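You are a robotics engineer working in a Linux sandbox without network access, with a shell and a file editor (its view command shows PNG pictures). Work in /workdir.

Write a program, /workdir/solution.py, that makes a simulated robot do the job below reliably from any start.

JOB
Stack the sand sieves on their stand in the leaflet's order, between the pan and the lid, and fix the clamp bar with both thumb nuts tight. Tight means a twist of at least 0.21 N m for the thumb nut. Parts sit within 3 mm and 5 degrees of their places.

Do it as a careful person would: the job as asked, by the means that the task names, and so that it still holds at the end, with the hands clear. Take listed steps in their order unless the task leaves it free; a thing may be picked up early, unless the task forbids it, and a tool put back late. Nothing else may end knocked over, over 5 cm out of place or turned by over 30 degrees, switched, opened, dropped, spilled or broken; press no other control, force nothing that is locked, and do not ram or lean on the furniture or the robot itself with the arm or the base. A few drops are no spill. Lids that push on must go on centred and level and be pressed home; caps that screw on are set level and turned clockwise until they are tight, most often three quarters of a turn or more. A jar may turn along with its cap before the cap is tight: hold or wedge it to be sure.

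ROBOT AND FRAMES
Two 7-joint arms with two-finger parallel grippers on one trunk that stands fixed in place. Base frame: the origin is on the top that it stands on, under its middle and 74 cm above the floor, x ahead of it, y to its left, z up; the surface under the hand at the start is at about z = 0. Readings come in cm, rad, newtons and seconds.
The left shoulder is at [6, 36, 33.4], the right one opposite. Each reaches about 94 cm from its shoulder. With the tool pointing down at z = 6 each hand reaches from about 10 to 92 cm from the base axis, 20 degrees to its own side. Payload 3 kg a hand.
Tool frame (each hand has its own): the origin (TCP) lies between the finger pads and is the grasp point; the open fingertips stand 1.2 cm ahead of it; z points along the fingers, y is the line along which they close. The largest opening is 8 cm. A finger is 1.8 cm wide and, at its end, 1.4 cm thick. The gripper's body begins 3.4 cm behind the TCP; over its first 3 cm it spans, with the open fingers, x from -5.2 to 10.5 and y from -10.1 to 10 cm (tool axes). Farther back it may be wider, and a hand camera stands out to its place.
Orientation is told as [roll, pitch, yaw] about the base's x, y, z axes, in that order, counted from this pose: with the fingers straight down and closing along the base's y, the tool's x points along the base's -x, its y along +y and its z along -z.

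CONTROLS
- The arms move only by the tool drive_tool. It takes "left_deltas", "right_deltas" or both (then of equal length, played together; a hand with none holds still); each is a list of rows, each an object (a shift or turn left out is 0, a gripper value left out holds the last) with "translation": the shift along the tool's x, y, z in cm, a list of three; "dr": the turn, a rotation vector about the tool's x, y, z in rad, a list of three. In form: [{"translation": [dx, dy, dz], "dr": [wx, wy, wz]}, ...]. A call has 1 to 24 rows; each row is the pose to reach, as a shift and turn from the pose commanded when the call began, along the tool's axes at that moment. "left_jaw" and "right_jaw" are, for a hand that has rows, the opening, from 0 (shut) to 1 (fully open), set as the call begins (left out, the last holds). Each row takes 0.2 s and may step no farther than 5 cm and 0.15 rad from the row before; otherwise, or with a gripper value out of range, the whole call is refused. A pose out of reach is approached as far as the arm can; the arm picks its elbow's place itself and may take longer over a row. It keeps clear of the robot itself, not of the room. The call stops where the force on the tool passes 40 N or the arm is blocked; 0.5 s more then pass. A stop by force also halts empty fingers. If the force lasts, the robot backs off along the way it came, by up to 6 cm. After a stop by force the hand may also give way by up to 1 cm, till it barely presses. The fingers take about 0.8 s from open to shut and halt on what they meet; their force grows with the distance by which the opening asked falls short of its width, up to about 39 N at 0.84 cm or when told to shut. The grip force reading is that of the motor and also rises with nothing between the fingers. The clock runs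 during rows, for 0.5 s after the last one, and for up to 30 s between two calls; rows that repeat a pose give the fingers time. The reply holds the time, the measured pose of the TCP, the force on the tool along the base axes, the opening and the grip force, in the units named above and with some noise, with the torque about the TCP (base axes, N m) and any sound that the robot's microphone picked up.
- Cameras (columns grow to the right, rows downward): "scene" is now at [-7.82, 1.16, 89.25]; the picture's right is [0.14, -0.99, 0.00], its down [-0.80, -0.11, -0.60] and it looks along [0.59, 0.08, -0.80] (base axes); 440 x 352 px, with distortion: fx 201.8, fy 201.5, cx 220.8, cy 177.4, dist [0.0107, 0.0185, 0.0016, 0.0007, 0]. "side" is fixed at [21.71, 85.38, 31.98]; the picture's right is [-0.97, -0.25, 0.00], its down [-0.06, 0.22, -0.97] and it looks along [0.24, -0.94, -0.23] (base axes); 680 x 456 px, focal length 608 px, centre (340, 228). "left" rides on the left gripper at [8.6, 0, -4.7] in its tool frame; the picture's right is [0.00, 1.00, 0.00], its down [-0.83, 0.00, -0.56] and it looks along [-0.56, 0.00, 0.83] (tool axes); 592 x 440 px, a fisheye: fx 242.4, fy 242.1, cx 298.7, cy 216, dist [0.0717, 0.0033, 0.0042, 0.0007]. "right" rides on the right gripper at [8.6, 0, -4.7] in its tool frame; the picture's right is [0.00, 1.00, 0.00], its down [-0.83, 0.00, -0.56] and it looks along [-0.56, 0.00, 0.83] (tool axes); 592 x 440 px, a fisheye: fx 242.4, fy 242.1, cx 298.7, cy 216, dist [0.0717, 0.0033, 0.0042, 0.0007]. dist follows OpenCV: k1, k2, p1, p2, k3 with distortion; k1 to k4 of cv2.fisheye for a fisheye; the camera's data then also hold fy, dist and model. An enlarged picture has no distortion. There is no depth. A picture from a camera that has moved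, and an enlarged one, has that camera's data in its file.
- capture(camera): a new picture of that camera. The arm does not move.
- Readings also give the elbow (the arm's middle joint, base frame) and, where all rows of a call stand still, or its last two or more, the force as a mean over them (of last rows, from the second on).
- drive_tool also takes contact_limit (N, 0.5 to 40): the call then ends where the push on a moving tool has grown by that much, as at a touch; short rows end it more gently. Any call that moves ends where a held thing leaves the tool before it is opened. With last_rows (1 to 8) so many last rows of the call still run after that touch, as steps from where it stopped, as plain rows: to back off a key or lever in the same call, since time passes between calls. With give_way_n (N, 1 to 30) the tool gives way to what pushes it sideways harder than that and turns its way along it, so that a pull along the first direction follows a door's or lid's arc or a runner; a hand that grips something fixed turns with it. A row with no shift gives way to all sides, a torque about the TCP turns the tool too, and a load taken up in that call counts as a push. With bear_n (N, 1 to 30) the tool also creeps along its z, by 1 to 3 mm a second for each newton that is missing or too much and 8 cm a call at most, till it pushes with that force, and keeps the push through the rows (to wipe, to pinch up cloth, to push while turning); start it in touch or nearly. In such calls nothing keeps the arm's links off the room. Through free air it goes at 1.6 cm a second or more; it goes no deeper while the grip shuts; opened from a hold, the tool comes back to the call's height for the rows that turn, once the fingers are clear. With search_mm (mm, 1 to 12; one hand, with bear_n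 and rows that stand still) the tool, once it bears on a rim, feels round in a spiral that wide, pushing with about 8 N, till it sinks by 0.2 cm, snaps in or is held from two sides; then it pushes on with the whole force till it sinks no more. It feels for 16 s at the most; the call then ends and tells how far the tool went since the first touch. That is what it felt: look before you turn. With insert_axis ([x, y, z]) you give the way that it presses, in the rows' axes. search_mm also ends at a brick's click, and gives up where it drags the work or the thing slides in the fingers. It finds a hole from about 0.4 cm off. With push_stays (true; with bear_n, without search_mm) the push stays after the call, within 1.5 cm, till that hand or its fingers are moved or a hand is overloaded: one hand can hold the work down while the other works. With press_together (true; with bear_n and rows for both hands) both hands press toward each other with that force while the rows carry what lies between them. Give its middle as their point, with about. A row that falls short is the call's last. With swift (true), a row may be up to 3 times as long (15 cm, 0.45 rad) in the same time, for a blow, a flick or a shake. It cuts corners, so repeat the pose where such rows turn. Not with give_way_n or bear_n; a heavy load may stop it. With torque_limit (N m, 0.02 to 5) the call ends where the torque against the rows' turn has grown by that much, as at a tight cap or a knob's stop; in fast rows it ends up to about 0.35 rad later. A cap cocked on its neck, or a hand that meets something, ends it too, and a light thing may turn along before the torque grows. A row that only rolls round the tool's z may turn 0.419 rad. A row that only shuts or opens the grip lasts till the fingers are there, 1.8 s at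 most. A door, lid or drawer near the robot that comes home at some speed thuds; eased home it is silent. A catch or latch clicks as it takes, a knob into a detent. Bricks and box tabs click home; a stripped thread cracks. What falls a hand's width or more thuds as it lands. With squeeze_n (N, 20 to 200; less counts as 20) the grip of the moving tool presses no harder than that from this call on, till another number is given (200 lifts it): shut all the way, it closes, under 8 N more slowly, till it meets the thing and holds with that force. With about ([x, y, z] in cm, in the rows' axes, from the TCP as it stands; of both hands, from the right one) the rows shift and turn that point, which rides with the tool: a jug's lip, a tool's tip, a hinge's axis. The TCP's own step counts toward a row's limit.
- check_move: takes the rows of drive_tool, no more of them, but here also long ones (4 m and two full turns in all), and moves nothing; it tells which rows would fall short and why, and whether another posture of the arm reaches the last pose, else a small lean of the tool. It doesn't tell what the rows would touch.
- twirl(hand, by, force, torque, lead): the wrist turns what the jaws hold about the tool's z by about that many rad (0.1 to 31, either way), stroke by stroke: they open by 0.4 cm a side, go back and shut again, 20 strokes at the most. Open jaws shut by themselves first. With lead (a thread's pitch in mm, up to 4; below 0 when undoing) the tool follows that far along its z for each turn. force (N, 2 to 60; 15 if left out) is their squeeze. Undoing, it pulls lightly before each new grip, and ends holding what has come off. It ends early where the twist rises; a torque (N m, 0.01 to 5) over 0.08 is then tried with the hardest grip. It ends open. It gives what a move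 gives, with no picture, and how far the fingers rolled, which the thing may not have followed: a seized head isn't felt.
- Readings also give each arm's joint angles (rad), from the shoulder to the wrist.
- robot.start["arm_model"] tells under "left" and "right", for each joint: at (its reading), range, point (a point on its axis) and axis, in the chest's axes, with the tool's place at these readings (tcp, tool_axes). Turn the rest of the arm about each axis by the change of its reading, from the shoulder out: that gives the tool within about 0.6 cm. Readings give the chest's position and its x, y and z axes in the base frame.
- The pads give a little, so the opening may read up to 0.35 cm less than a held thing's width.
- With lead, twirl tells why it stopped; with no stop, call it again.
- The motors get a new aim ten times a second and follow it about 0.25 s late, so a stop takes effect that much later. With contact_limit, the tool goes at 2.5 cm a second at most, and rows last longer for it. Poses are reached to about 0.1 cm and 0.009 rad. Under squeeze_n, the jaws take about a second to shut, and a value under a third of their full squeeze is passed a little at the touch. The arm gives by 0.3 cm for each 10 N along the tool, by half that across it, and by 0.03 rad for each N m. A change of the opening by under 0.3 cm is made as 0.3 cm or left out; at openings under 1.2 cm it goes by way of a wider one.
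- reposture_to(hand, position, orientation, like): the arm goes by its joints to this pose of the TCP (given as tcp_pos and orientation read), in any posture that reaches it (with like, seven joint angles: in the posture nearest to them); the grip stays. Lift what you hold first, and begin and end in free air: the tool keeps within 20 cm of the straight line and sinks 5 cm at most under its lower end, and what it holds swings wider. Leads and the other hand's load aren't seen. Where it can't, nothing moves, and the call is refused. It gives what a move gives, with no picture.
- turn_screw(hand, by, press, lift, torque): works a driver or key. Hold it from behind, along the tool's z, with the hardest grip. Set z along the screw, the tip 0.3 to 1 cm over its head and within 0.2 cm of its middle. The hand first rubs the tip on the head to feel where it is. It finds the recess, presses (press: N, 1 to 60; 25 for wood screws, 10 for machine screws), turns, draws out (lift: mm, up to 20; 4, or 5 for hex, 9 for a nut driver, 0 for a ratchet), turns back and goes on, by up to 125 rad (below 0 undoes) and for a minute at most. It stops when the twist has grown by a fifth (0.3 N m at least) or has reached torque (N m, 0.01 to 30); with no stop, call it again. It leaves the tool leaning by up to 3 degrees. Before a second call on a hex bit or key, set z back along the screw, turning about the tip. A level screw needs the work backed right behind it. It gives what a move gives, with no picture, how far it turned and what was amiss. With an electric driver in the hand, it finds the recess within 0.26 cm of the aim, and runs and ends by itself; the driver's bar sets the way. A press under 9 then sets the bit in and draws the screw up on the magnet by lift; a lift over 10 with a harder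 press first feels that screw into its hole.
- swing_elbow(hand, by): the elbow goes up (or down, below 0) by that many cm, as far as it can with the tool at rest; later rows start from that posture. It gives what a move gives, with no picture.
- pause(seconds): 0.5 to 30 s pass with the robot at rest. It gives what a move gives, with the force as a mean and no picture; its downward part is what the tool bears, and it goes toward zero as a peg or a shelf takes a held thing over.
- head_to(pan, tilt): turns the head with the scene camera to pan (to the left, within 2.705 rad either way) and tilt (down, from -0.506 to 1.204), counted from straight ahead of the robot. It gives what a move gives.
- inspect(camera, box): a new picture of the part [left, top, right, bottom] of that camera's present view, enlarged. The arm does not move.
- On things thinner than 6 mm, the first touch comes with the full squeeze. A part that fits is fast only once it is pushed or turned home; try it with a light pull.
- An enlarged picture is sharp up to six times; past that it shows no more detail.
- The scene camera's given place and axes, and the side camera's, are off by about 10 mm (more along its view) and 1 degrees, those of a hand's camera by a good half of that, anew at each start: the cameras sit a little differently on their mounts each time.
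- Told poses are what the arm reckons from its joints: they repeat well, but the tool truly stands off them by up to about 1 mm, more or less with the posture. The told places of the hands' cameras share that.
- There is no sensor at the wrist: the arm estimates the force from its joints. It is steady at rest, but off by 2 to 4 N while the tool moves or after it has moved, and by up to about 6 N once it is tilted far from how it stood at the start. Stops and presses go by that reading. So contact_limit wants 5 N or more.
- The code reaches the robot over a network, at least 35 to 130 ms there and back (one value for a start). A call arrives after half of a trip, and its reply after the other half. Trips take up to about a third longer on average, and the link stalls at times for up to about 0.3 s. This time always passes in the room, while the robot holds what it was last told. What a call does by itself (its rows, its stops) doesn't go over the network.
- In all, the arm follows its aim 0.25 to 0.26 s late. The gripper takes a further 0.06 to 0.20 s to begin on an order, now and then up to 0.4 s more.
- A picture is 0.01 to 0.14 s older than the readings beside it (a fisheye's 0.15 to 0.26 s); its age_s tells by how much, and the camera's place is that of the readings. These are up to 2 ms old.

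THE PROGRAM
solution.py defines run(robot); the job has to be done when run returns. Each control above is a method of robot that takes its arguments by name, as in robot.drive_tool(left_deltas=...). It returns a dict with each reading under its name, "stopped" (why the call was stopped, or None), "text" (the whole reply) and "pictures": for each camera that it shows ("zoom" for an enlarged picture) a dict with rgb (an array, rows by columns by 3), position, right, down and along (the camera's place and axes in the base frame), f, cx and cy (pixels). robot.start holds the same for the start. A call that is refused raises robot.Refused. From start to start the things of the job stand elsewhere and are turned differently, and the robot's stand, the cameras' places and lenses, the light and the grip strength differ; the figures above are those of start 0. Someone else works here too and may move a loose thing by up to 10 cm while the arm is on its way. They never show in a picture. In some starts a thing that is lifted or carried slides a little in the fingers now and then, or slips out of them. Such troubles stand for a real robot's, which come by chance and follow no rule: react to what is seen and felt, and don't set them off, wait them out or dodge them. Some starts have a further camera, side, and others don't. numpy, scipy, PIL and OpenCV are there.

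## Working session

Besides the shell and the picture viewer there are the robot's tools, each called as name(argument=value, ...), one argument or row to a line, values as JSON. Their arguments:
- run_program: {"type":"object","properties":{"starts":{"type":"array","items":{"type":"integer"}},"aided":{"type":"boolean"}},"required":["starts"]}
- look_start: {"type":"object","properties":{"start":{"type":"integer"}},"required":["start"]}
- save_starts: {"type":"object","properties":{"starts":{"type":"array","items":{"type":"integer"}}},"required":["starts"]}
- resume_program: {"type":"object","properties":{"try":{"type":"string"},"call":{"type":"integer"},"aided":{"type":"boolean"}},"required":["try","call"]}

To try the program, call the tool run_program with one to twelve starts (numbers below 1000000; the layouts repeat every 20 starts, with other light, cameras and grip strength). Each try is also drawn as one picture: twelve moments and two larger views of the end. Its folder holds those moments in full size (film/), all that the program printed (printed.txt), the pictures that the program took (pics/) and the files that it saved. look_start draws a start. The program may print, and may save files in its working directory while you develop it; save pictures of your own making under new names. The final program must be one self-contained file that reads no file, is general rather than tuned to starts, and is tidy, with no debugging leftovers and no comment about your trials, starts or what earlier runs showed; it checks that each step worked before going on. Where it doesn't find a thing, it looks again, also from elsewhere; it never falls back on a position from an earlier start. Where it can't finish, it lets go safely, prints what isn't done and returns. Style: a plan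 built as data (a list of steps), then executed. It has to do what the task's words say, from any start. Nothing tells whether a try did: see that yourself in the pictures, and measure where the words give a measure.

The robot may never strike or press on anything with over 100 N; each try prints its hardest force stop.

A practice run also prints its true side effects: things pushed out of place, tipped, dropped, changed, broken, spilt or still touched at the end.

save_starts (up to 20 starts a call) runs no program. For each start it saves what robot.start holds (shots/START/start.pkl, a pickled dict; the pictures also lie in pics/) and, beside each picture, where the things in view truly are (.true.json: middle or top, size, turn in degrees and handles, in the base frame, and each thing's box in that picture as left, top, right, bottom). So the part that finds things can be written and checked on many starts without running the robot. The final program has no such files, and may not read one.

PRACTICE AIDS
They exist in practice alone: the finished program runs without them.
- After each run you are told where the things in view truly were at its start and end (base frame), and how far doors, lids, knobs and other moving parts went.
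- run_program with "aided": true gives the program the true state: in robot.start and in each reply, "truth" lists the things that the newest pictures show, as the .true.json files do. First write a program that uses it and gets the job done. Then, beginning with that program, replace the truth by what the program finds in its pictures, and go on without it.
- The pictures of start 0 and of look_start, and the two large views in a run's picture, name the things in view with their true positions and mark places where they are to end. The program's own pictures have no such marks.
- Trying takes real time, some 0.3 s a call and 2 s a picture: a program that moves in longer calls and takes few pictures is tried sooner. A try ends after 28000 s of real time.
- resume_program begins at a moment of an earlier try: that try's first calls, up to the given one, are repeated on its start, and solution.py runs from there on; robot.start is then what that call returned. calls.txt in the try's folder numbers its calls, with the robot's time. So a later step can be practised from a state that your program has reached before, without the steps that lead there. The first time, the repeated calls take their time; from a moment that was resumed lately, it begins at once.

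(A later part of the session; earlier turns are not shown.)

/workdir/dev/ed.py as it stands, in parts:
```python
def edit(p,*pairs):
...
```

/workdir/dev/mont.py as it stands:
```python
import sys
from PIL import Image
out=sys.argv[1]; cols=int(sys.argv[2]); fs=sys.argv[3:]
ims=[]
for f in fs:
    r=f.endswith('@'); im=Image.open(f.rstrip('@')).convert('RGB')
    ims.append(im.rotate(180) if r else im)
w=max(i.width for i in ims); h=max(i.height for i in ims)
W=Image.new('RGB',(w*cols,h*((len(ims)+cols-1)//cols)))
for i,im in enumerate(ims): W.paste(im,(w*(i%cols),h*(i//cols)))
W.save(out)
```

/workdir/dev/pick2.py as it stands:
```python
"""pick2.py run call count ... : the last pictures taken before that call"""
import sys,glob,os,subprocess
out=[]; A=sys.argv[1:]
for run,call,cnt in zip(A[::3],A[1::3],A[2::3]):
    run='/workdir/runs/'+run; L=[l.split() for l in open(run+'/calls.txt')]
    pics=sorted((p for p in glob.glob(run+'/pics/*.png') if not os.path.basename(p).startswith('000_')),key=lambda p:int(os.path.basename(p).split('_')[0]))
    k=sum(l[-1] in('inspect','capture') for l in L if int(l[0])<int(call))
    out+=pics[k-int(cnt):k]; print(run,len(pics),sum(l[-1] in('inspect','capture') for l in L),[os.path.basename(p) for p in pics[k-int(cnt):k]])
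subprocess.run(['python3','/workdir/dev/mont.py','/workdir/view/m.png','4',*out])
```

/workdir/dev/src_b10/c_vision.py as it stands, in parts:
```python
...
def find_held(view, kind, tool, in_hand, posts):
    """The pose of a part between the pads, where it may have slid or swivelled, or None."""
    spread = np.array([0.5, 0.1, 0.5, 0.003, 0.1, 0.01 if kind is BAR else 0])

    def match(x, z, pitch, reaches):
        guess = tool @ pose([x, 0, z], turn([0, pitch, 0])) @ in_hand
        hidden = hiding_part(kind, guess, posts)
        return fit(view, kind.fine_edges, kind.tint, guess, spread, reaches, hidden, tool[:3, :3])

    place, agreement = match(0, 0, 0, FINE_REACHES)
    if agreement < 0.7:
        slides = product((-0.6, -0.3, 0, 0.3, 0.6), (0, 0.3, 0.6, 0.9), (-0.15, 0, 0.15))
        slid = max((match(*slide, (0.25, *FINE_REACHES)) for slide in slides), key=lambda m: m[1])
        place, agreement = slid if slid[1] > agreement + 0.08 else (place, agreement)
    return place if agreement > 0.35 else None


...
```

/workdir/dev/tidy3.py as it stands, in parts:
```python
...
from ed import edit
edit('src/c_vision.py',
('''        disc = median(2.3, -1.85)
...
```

View /workdir/view/m.png

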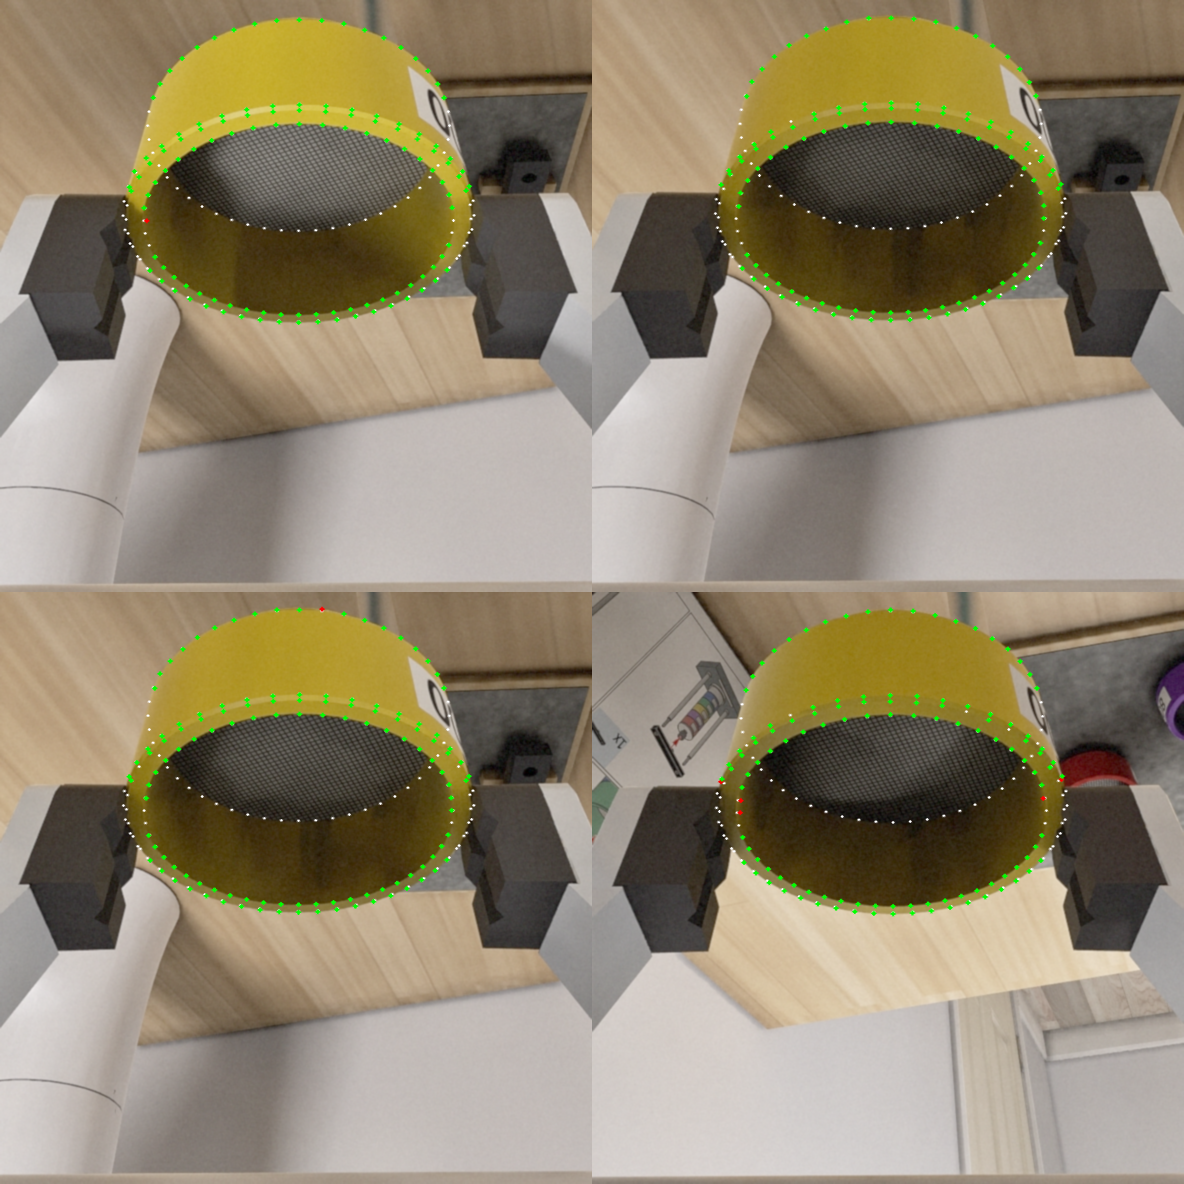

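```bash
cd /workdir; python3 - <<'E'
import sys; sys.path.insert(0,'dev')
from ed import edit
edit('src/c_vision.py',("slides = product((-0.6, -0.3, 0, 0.3, 0.6), (0, 0.3, 0.6, 0.9), (-0.15, 0, 0.15))","slides = product(np.linspace(-0.6, 0.6, 5), np.linspace(0, 1.8, 7), (-0.15, 0, 0.15))"))
E
awk '$1>540' runs/042_start61/calls.txt | awk '{printf "%s:%s ", $1, substr($4,1,4)} END {print ""}' | fold -w 220
```

```text
541:repo 542:repo 543:paus 544:insp 545:repo 546:driv 547:paus 548:insp 549:chec 550:driv 551:driv 552:paus 553:paus 554:driv 555:repo 556:paus 557:capt 558:insp 559:insp 560:repo 561:paus 562:capt 563:insp 564:insp 565:
insp 566:insp 567:insp 568:insp 569:repo 570:repo 571:repo 572:paus 573:insp 574:repo 575:repo 576:repo 577:driv 578:paus 579:insp 580:chec 581:driv 582:driv 583:paus 584:paus 585:driv 586:repo 587:repo 588:repo 589:paus
 590:capt 591:insp 592:insp 593:repo 594:paus 595:capt 596:insp 597:insp 598:insp 599:insp 600:insp 601:insp 602:repo 603:repo 604:repo 605:paus 606:insp 607:repo 608:driv 609:paus 610:insp 611:chec 612:driv 613:driv 614
:paus 615:paus 616:driv 617:repo 618:paus 619:capt 620:insp 621:insp 622:repo 623:paus 624:capt 625:insp 626:insp 627:insp 628:insp 629:insp 630:insp 631:repo 632:repo 633:repo 634:paus 635:insp 636:repo 637:repo 638:rep
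o 639:driv 640:paus 641:insp 642:chec 643:driv 644:driv 645:paus 646:paus 647:driv 648:repo 649:repo 650:repo 651:paus 652:capt 653:insp 654:insp 655:repo 656:paus 657:capt 658:insp 659:insp 660:insp 661:insp 662:insp 66
3:insp 664:repo 665:repo 666:repo 667:paus 668:insp 669:repo 670:repo 671:driv 672:paus 673:insp 674:chec 675:driv 676:driv 677:driv 678:paus 679:insp 680:driv 681:driv 682:driv 683:repo 684:repo 685:repo 686:repo 687:dr
iv 688:driv 689:driv 690:driv 691:repo 692:repo 693:repo 694:driv 695:paus 696:insp 697:chec 698:driv 699:driv 700:paus 701:insp 702:driv 703:driv 704:driv 705:repo 706:repo 707:repo 708:repo 709:chec 710:driv 711:paus 7
12:insp 713:chec 714:driv 715:paus 716:insp 717:driv 718:paus 719:insp 720:driv 721:driv 722:driv 723:driv 724:driv 725:driv 726:driv 727:driv 728:paus 729:insp 730:driv 731:driv 732:twir 733:paus 734:insp 735:driv 736:t
wir 737:paus 738:insp 739:driv 740:twir 741:paus 742:insp 743:driv 744:repo 745:repo 746:repo 747:repo 748:driv 749:paus 750:insp 751:driv 752:driv 753:paus 754:insp 755:twir 756:paus 757:insp 758:driv 759:driv 760:driv 
761:twir 762:paus 763:insp 764:driv 765:driv 766:driv 767:repo 768:repo 
```

```bash
cd /workdir; python3 dev/pick2.py 042_start61 549 2 042_start61 563 1 042_start61 580 1 042_start61 611 1 042_start61 642 1 042_start61 674 1 042_start61 680 1
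```

```text
/workdir/runs/042_start61 211 211 ['600_zoom.png', '605_zoom.png']
/workdir/runs/042_start61 211 211 ['619_right.png']
/workdir/runs/042_start61 211 211 ['637_zoom.png']
/workdir/runs/042_start61 211 211 ['670_zoom.png']
/workdir/runs/042_start61 211 211 ['702_zoom.png']
/workdir/runs/042_start61 211 211 ['735_zoom.png']
/workdir/runs/042_start61 211 211 ['741_zoom.png']
```

View /workdir/view/m.png

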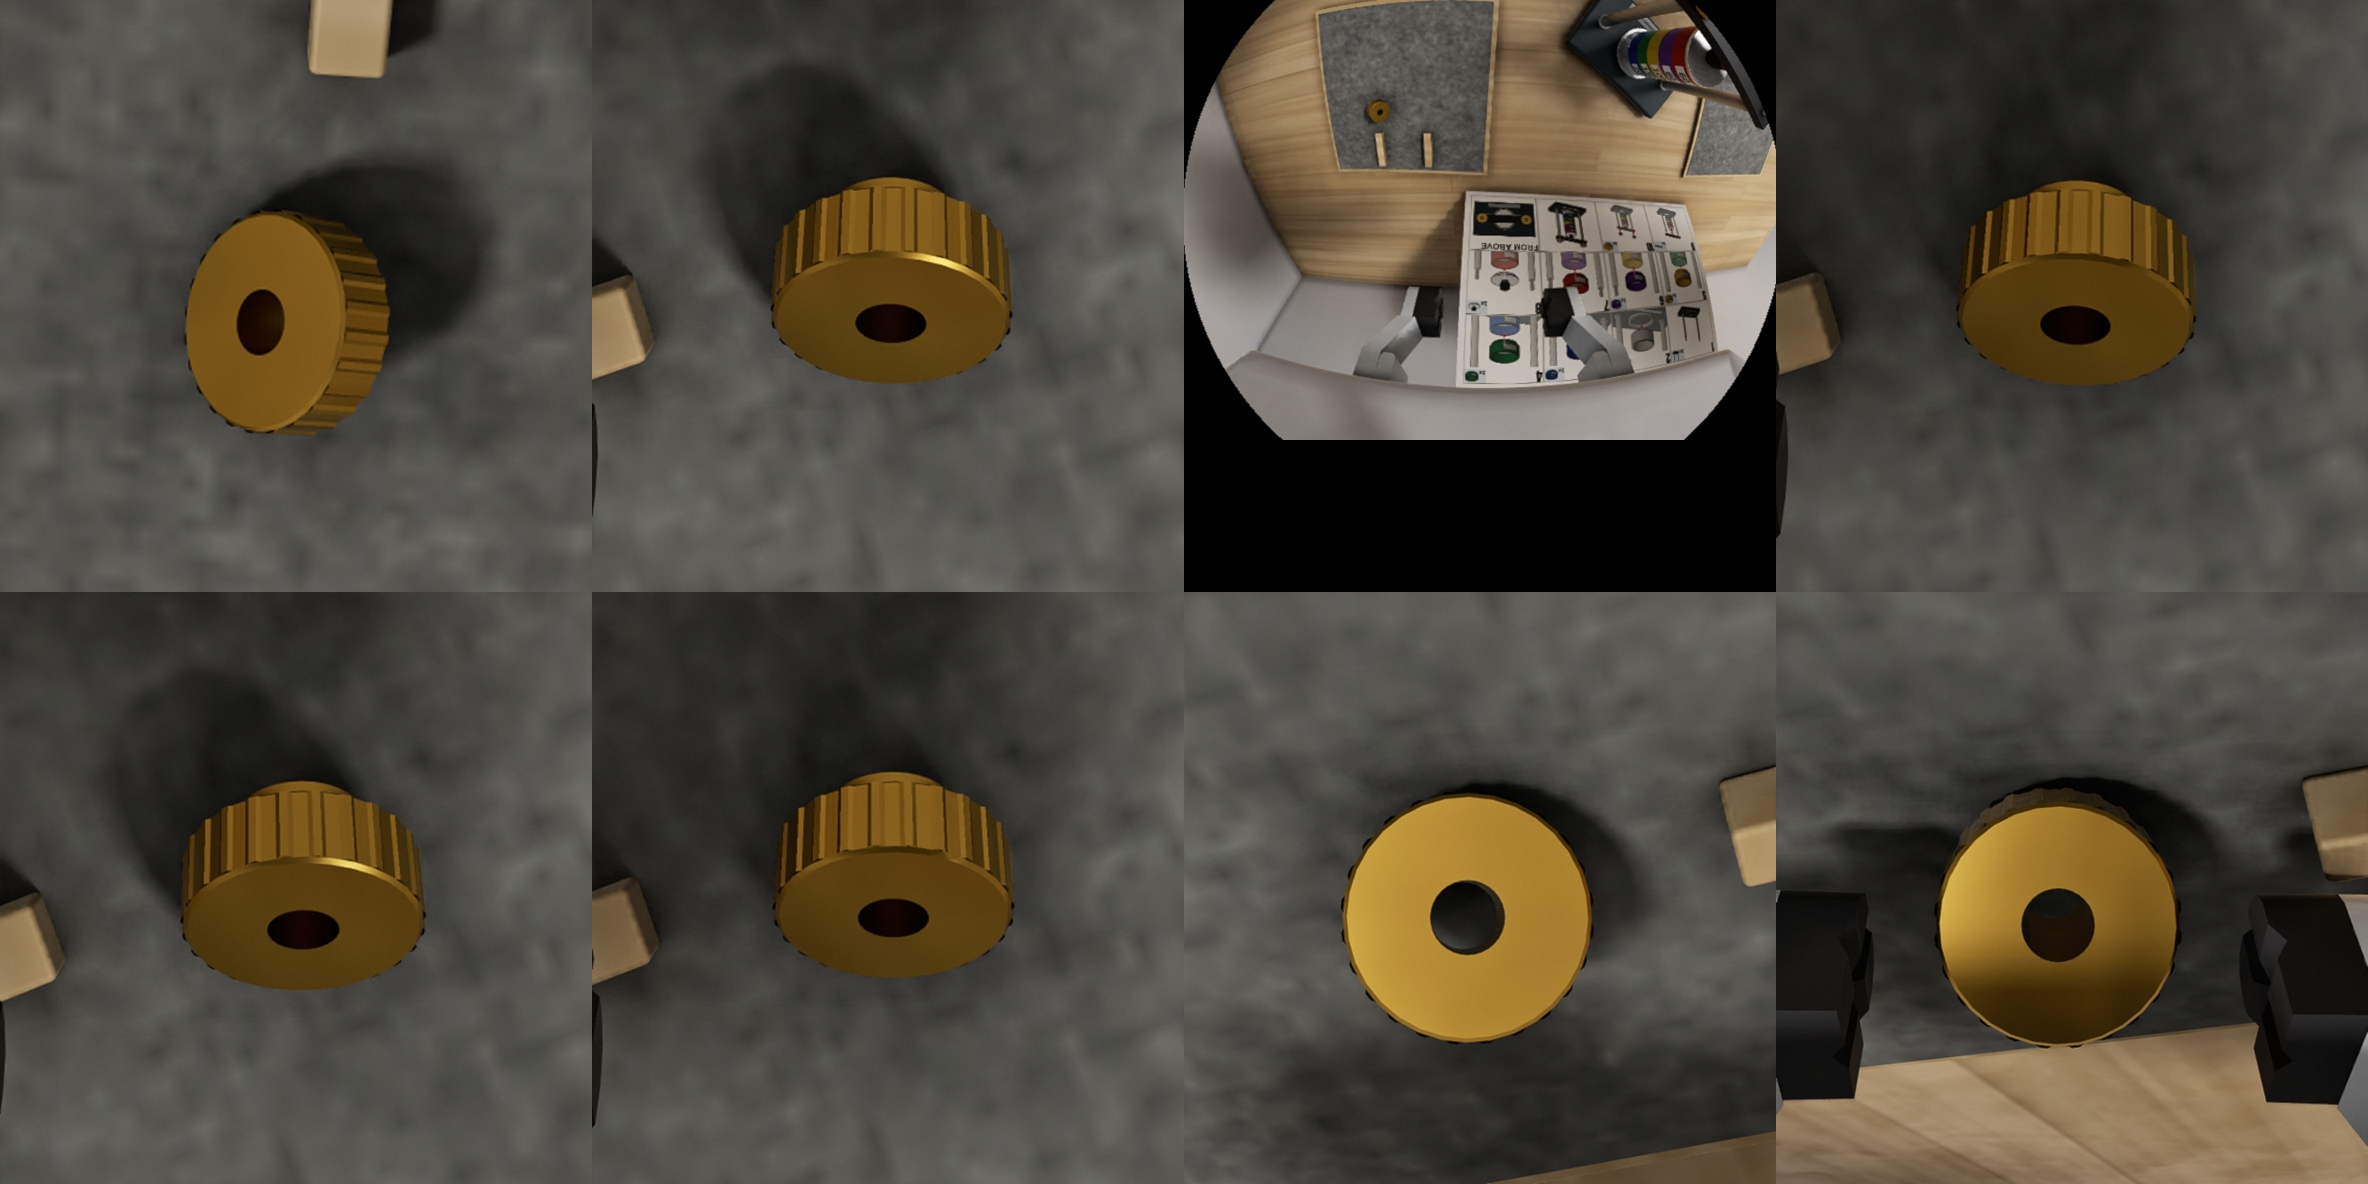

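```bash
cd /workdir; grep -n -B8 -A22 'met something' runs/043_start62/log.txt | cut -c1-250; echo; grep -n -B6 -A1 'met something' runs/043_start63/log.txt | cut -c1-250; grep -h 'met something' runs/0[34]*/printed.txt | sed 's/^[0-9]* //' | sort | uniq -c | sort -rn | head -20
```

```text
147-310 129 inspect {'camera': 'left', 'box': [277, 74, 350, 146]} ->  
148-313 130 reposture_to {'hand': 'left', 'position': [38.28, 21.89, 10.5], 'orientation': [0.0, 0.0, -1.2], 'like': [-0.01, -0.04, 0.44, 2.88, 0.06, 0.31, -0.83]} -> t173.0 p[38.34, 21.88, 10.51] o[-0.005, -0.002, -1.194] q[ 0.04 -0.04  0.38  2.87  
149-314 131 drive_tool {'left_deltas': ([0, 0, 0], [0], 1), 'left_jaw': 0.91} -> t174.0 p[38.33, 21.88, 10.51] o[-0.005, -0.002, -1.194] q[ 0.04 -0.04  0.38  2.87  0.07  0.31 -0.83] F[1.1, 1.0, -1.1] T[-0.23, 0.07, 0.24] w7.3 g0.1 []
150-315 132 pause {'seconds': 0.5} ->  []
151-316 133 inspect {'camera': 'left', 'box': [225, 153, 367, 278]} ->  
152-317 134 check_move {'left_deltas': ([-0.01, 0.08, 7.32], [0.0, 0.0, -0.0], 3)} ->  ['every row is in reach']
153-317 135 drive_tool {'left_deltas': ([-0.01, 0.08, 0.0], [0.0, 0.0, -0.0], 1)} -> t176.2 p[38.33, 21.88, 10.51] o[-0.005, -0.002, -1.194] q[ 0.04 -0.04  0.38  2.87  0.07  0.31 -0.83] F[0.9, 0.9, -0.9] T[-0.23, 0.05, 0.24] w7.3 g0.0 []
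154-321 136 drive_tool {'left_deltas': ([-0.0, 0.0, 7.32], [0.0, 0.0, 0.0], 3), 'contact_limit': 10} -> t179.5 p[38.39, 21.85, 4.78] o[-0.002, -0.003, -1.194] q[ 0.07  0.21  0.24  2.83 -0.39  0.12 -0.5 ] F[0.2, 0.4, 1.2] T[-0.08, 0.07, 0.08] w7.3 g0.
155:321 PRINT Trouble in 'stack the leaflet's sieve no. 1': the hand met something on its way down to the blue sieve
156-324 137 pause {'seconds': 1.0} ->  []
157-325 138 drive_tool {'left_deltas': ([0.05, -0.03, -5.72], [-0.002, 0.003, 0.002], 2)} -> t182.1 p[38.31, 21.99, 10.5] o[0.006, 0.002, -1.192] q[-0.08 -0.05  0.51  2.88  0.06  0.3  -0.82] F[-0.1, 1.3, -0.4] T[-0.15, 0.02, -0.07] w7.3 g0.0 []
158-327 139 pause {'seconds': 1.0} ->  []
159-332 140 reposture_to {'hand': 'left', 'position': [34.81, 21.26, 14.79], 'orientation': [-0.06, 0.17, -0.9], 'like': [-0.06, -0.25, 0.59, 2.84, 0.21, 0.71, -0.57]} -> t186.9 p[34.83, 21.28, 14.84] o[-0.063, 0.171, -0.902] q[-0.07 -0.26  0.6   2.8
160-334 141 reposture_to {'hand': 'left', 'position': [30.78, 16.08, 19.79], 'orientation': [0.11, 0.18, -0.33], 'like': [0.21, -0.42, 0.52, 2.8, 0.2, 0.93, 0.19]} -> t188.7 p[30.8, 16.11, 19.8] o[0.117, 0.18, -0.328] q[ 0.21 -0.42  0.53  2.8   0.2  
161-336 142 reposture_to {'hand': 'left', 'position': [34.48, 0.17, 30.0], 'orientation': [0.0, 0.0, 0.16], 'like': [0.42, -0.26, 0.46, 2.41, 0.14, 0.97, 0.95]} -> t190.5 p[34.48, 0.15, 29.96] o[0.0, 0.002, 0.164] q[ 0.41 -0.26  0.47  2.41  0.14  0.9
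162-338 143 pause {'seconds': 0.5} ->  []
163-339 144 capture {'camera': 'left'} ->  
164-342 145 inspect {'camera': 'left', 'box': [233, 90, 360, 209]} ->  
165-344 146 inspect {'camera': 'left', 'box': [258, 129, 334, 201]} ->  
166-346 147 reposture_to {'hand': 'left', 'position': [37.0, 28.0, 28.0], 'orientation': [0.0, 0.0, -0.0], 'like': [-0.47, -0.87, 0.72, 2.8, 0.59, 1.14, -0.23]} -> t195.2 p[37.0, 28.0, 27.97] o[-0.004, 0.002, 0.0] q[-0.45 -0.85  0.7   2.8   0.57  1.1
167-348 148 pause {'seconds': 0.5} ->  []
168-350 149 capture {'camera': 'left'} ->  
169-351 150 inspect {'camera': 'left', 'box': [235, 133, 301, 196]} ->  
170-353 151 inspect {'camera': 'left', 'box': [347, 25, 419, 99]} ->  
171-355 152 inspect {'camera': 'left', 'box': [332, 132, 395, 194]} ->  
172-357 153 inspect {'camera': 'left', 'box': [221, 4, 299, 81]} ->  
173-359 154 inspect {'camera': 'left', 'box': [278, 74, 351, 146]} ->  
174-367 155 inspect {'camera': 'left', 'box': [220, 36, 382, 94]} ->  
175-370 156 inspect {'camera': 'left', 'box': [83, 126, 194, 182]} ->  
176-373 157 inspect {'camera': 'left', 'box': [331, 134, 375, 178]} ->  
177-375 158 inspect {'camera': 'left', 'box': [331, 150, 374, 192]} ->  

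613-1618 540 drive_tool {'right_deltas': ([0, 0, 0], [0], 1), 'right_jaw': 0.59} -> t959.1 p[41.14, -22.06, 10.49] o[0.001, 0.005, -3.009] q[ 0.18  0.02  0.2   2.8  -0.02  0.33 -2.88] F[-1.2, 1.1, 0.9] T[-0.12, -0.12, 0.1] w4.73 g0.0 []
614-1619 541 pause {'seconds': 0.5} ->  []
615-1620 542 inspect {'camera': 'right', 'box': [255, 158, 350, 244]} ->  
616-1630 543 check_move {'right_deltas': ([0.06, -0.02, 8.06], [0.0, 0.0, 0.0], 3)} ->  ['every row is in reach']
617-1630 544 drive_tool {'right_deltas': ([0.07, -0.02, 0.0], [0.0, 0.0, 0.0], 1)} -> t966.6 p[41.14, -22.06, 10.5] o[0.001, 0.005, -3.009] q[ 0.18  0.02  0.2   2.8  -0.02  0.33 -2.88] F[-1.1, 1.0, 0.9] T[-0.14, -0.11, 0.1] w4.73 g0.0 []
618-1633 545 drive_tool {'right_deltas': ([-0.01, 0.0, 8.06], [0.0, 0.0, 0.0], 3), 'contact_limit': 10} -> t970.6 p[41.23, -22.06, 3.13] o[0.0, 0.005, -3.007] q[ 0.25  0.3   0.07  2.75 -0.23  0.1  -2.73] F[-1.1, 0.4, 0.8] T[-0.05, 0.03, 0.01] w4.73 g
619:1633 PRINT Trouble in 'screw on the second thumb nut': the hand met something on its way down to the thumb nut
620-1635 546 pause {'seconds': 1.0} ->  []
      5 Trouble in 'screw on the second thumb nut': the hand met something on its way down to the thumb nut
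      3 Trouble in 'stack the leaflet's sieve no. 1': the hand met something on its way down to the blue sieve
      2 Trouble in 'stack the leaflet's sieve no. 2': the hand met something on its way down to the green sieve
      1 Trouble in 'set the pan on the stand': the hand met something on its way down to the pan
      1 Trouble in 'put on the lid': the hand met something on its way down to the lid
```

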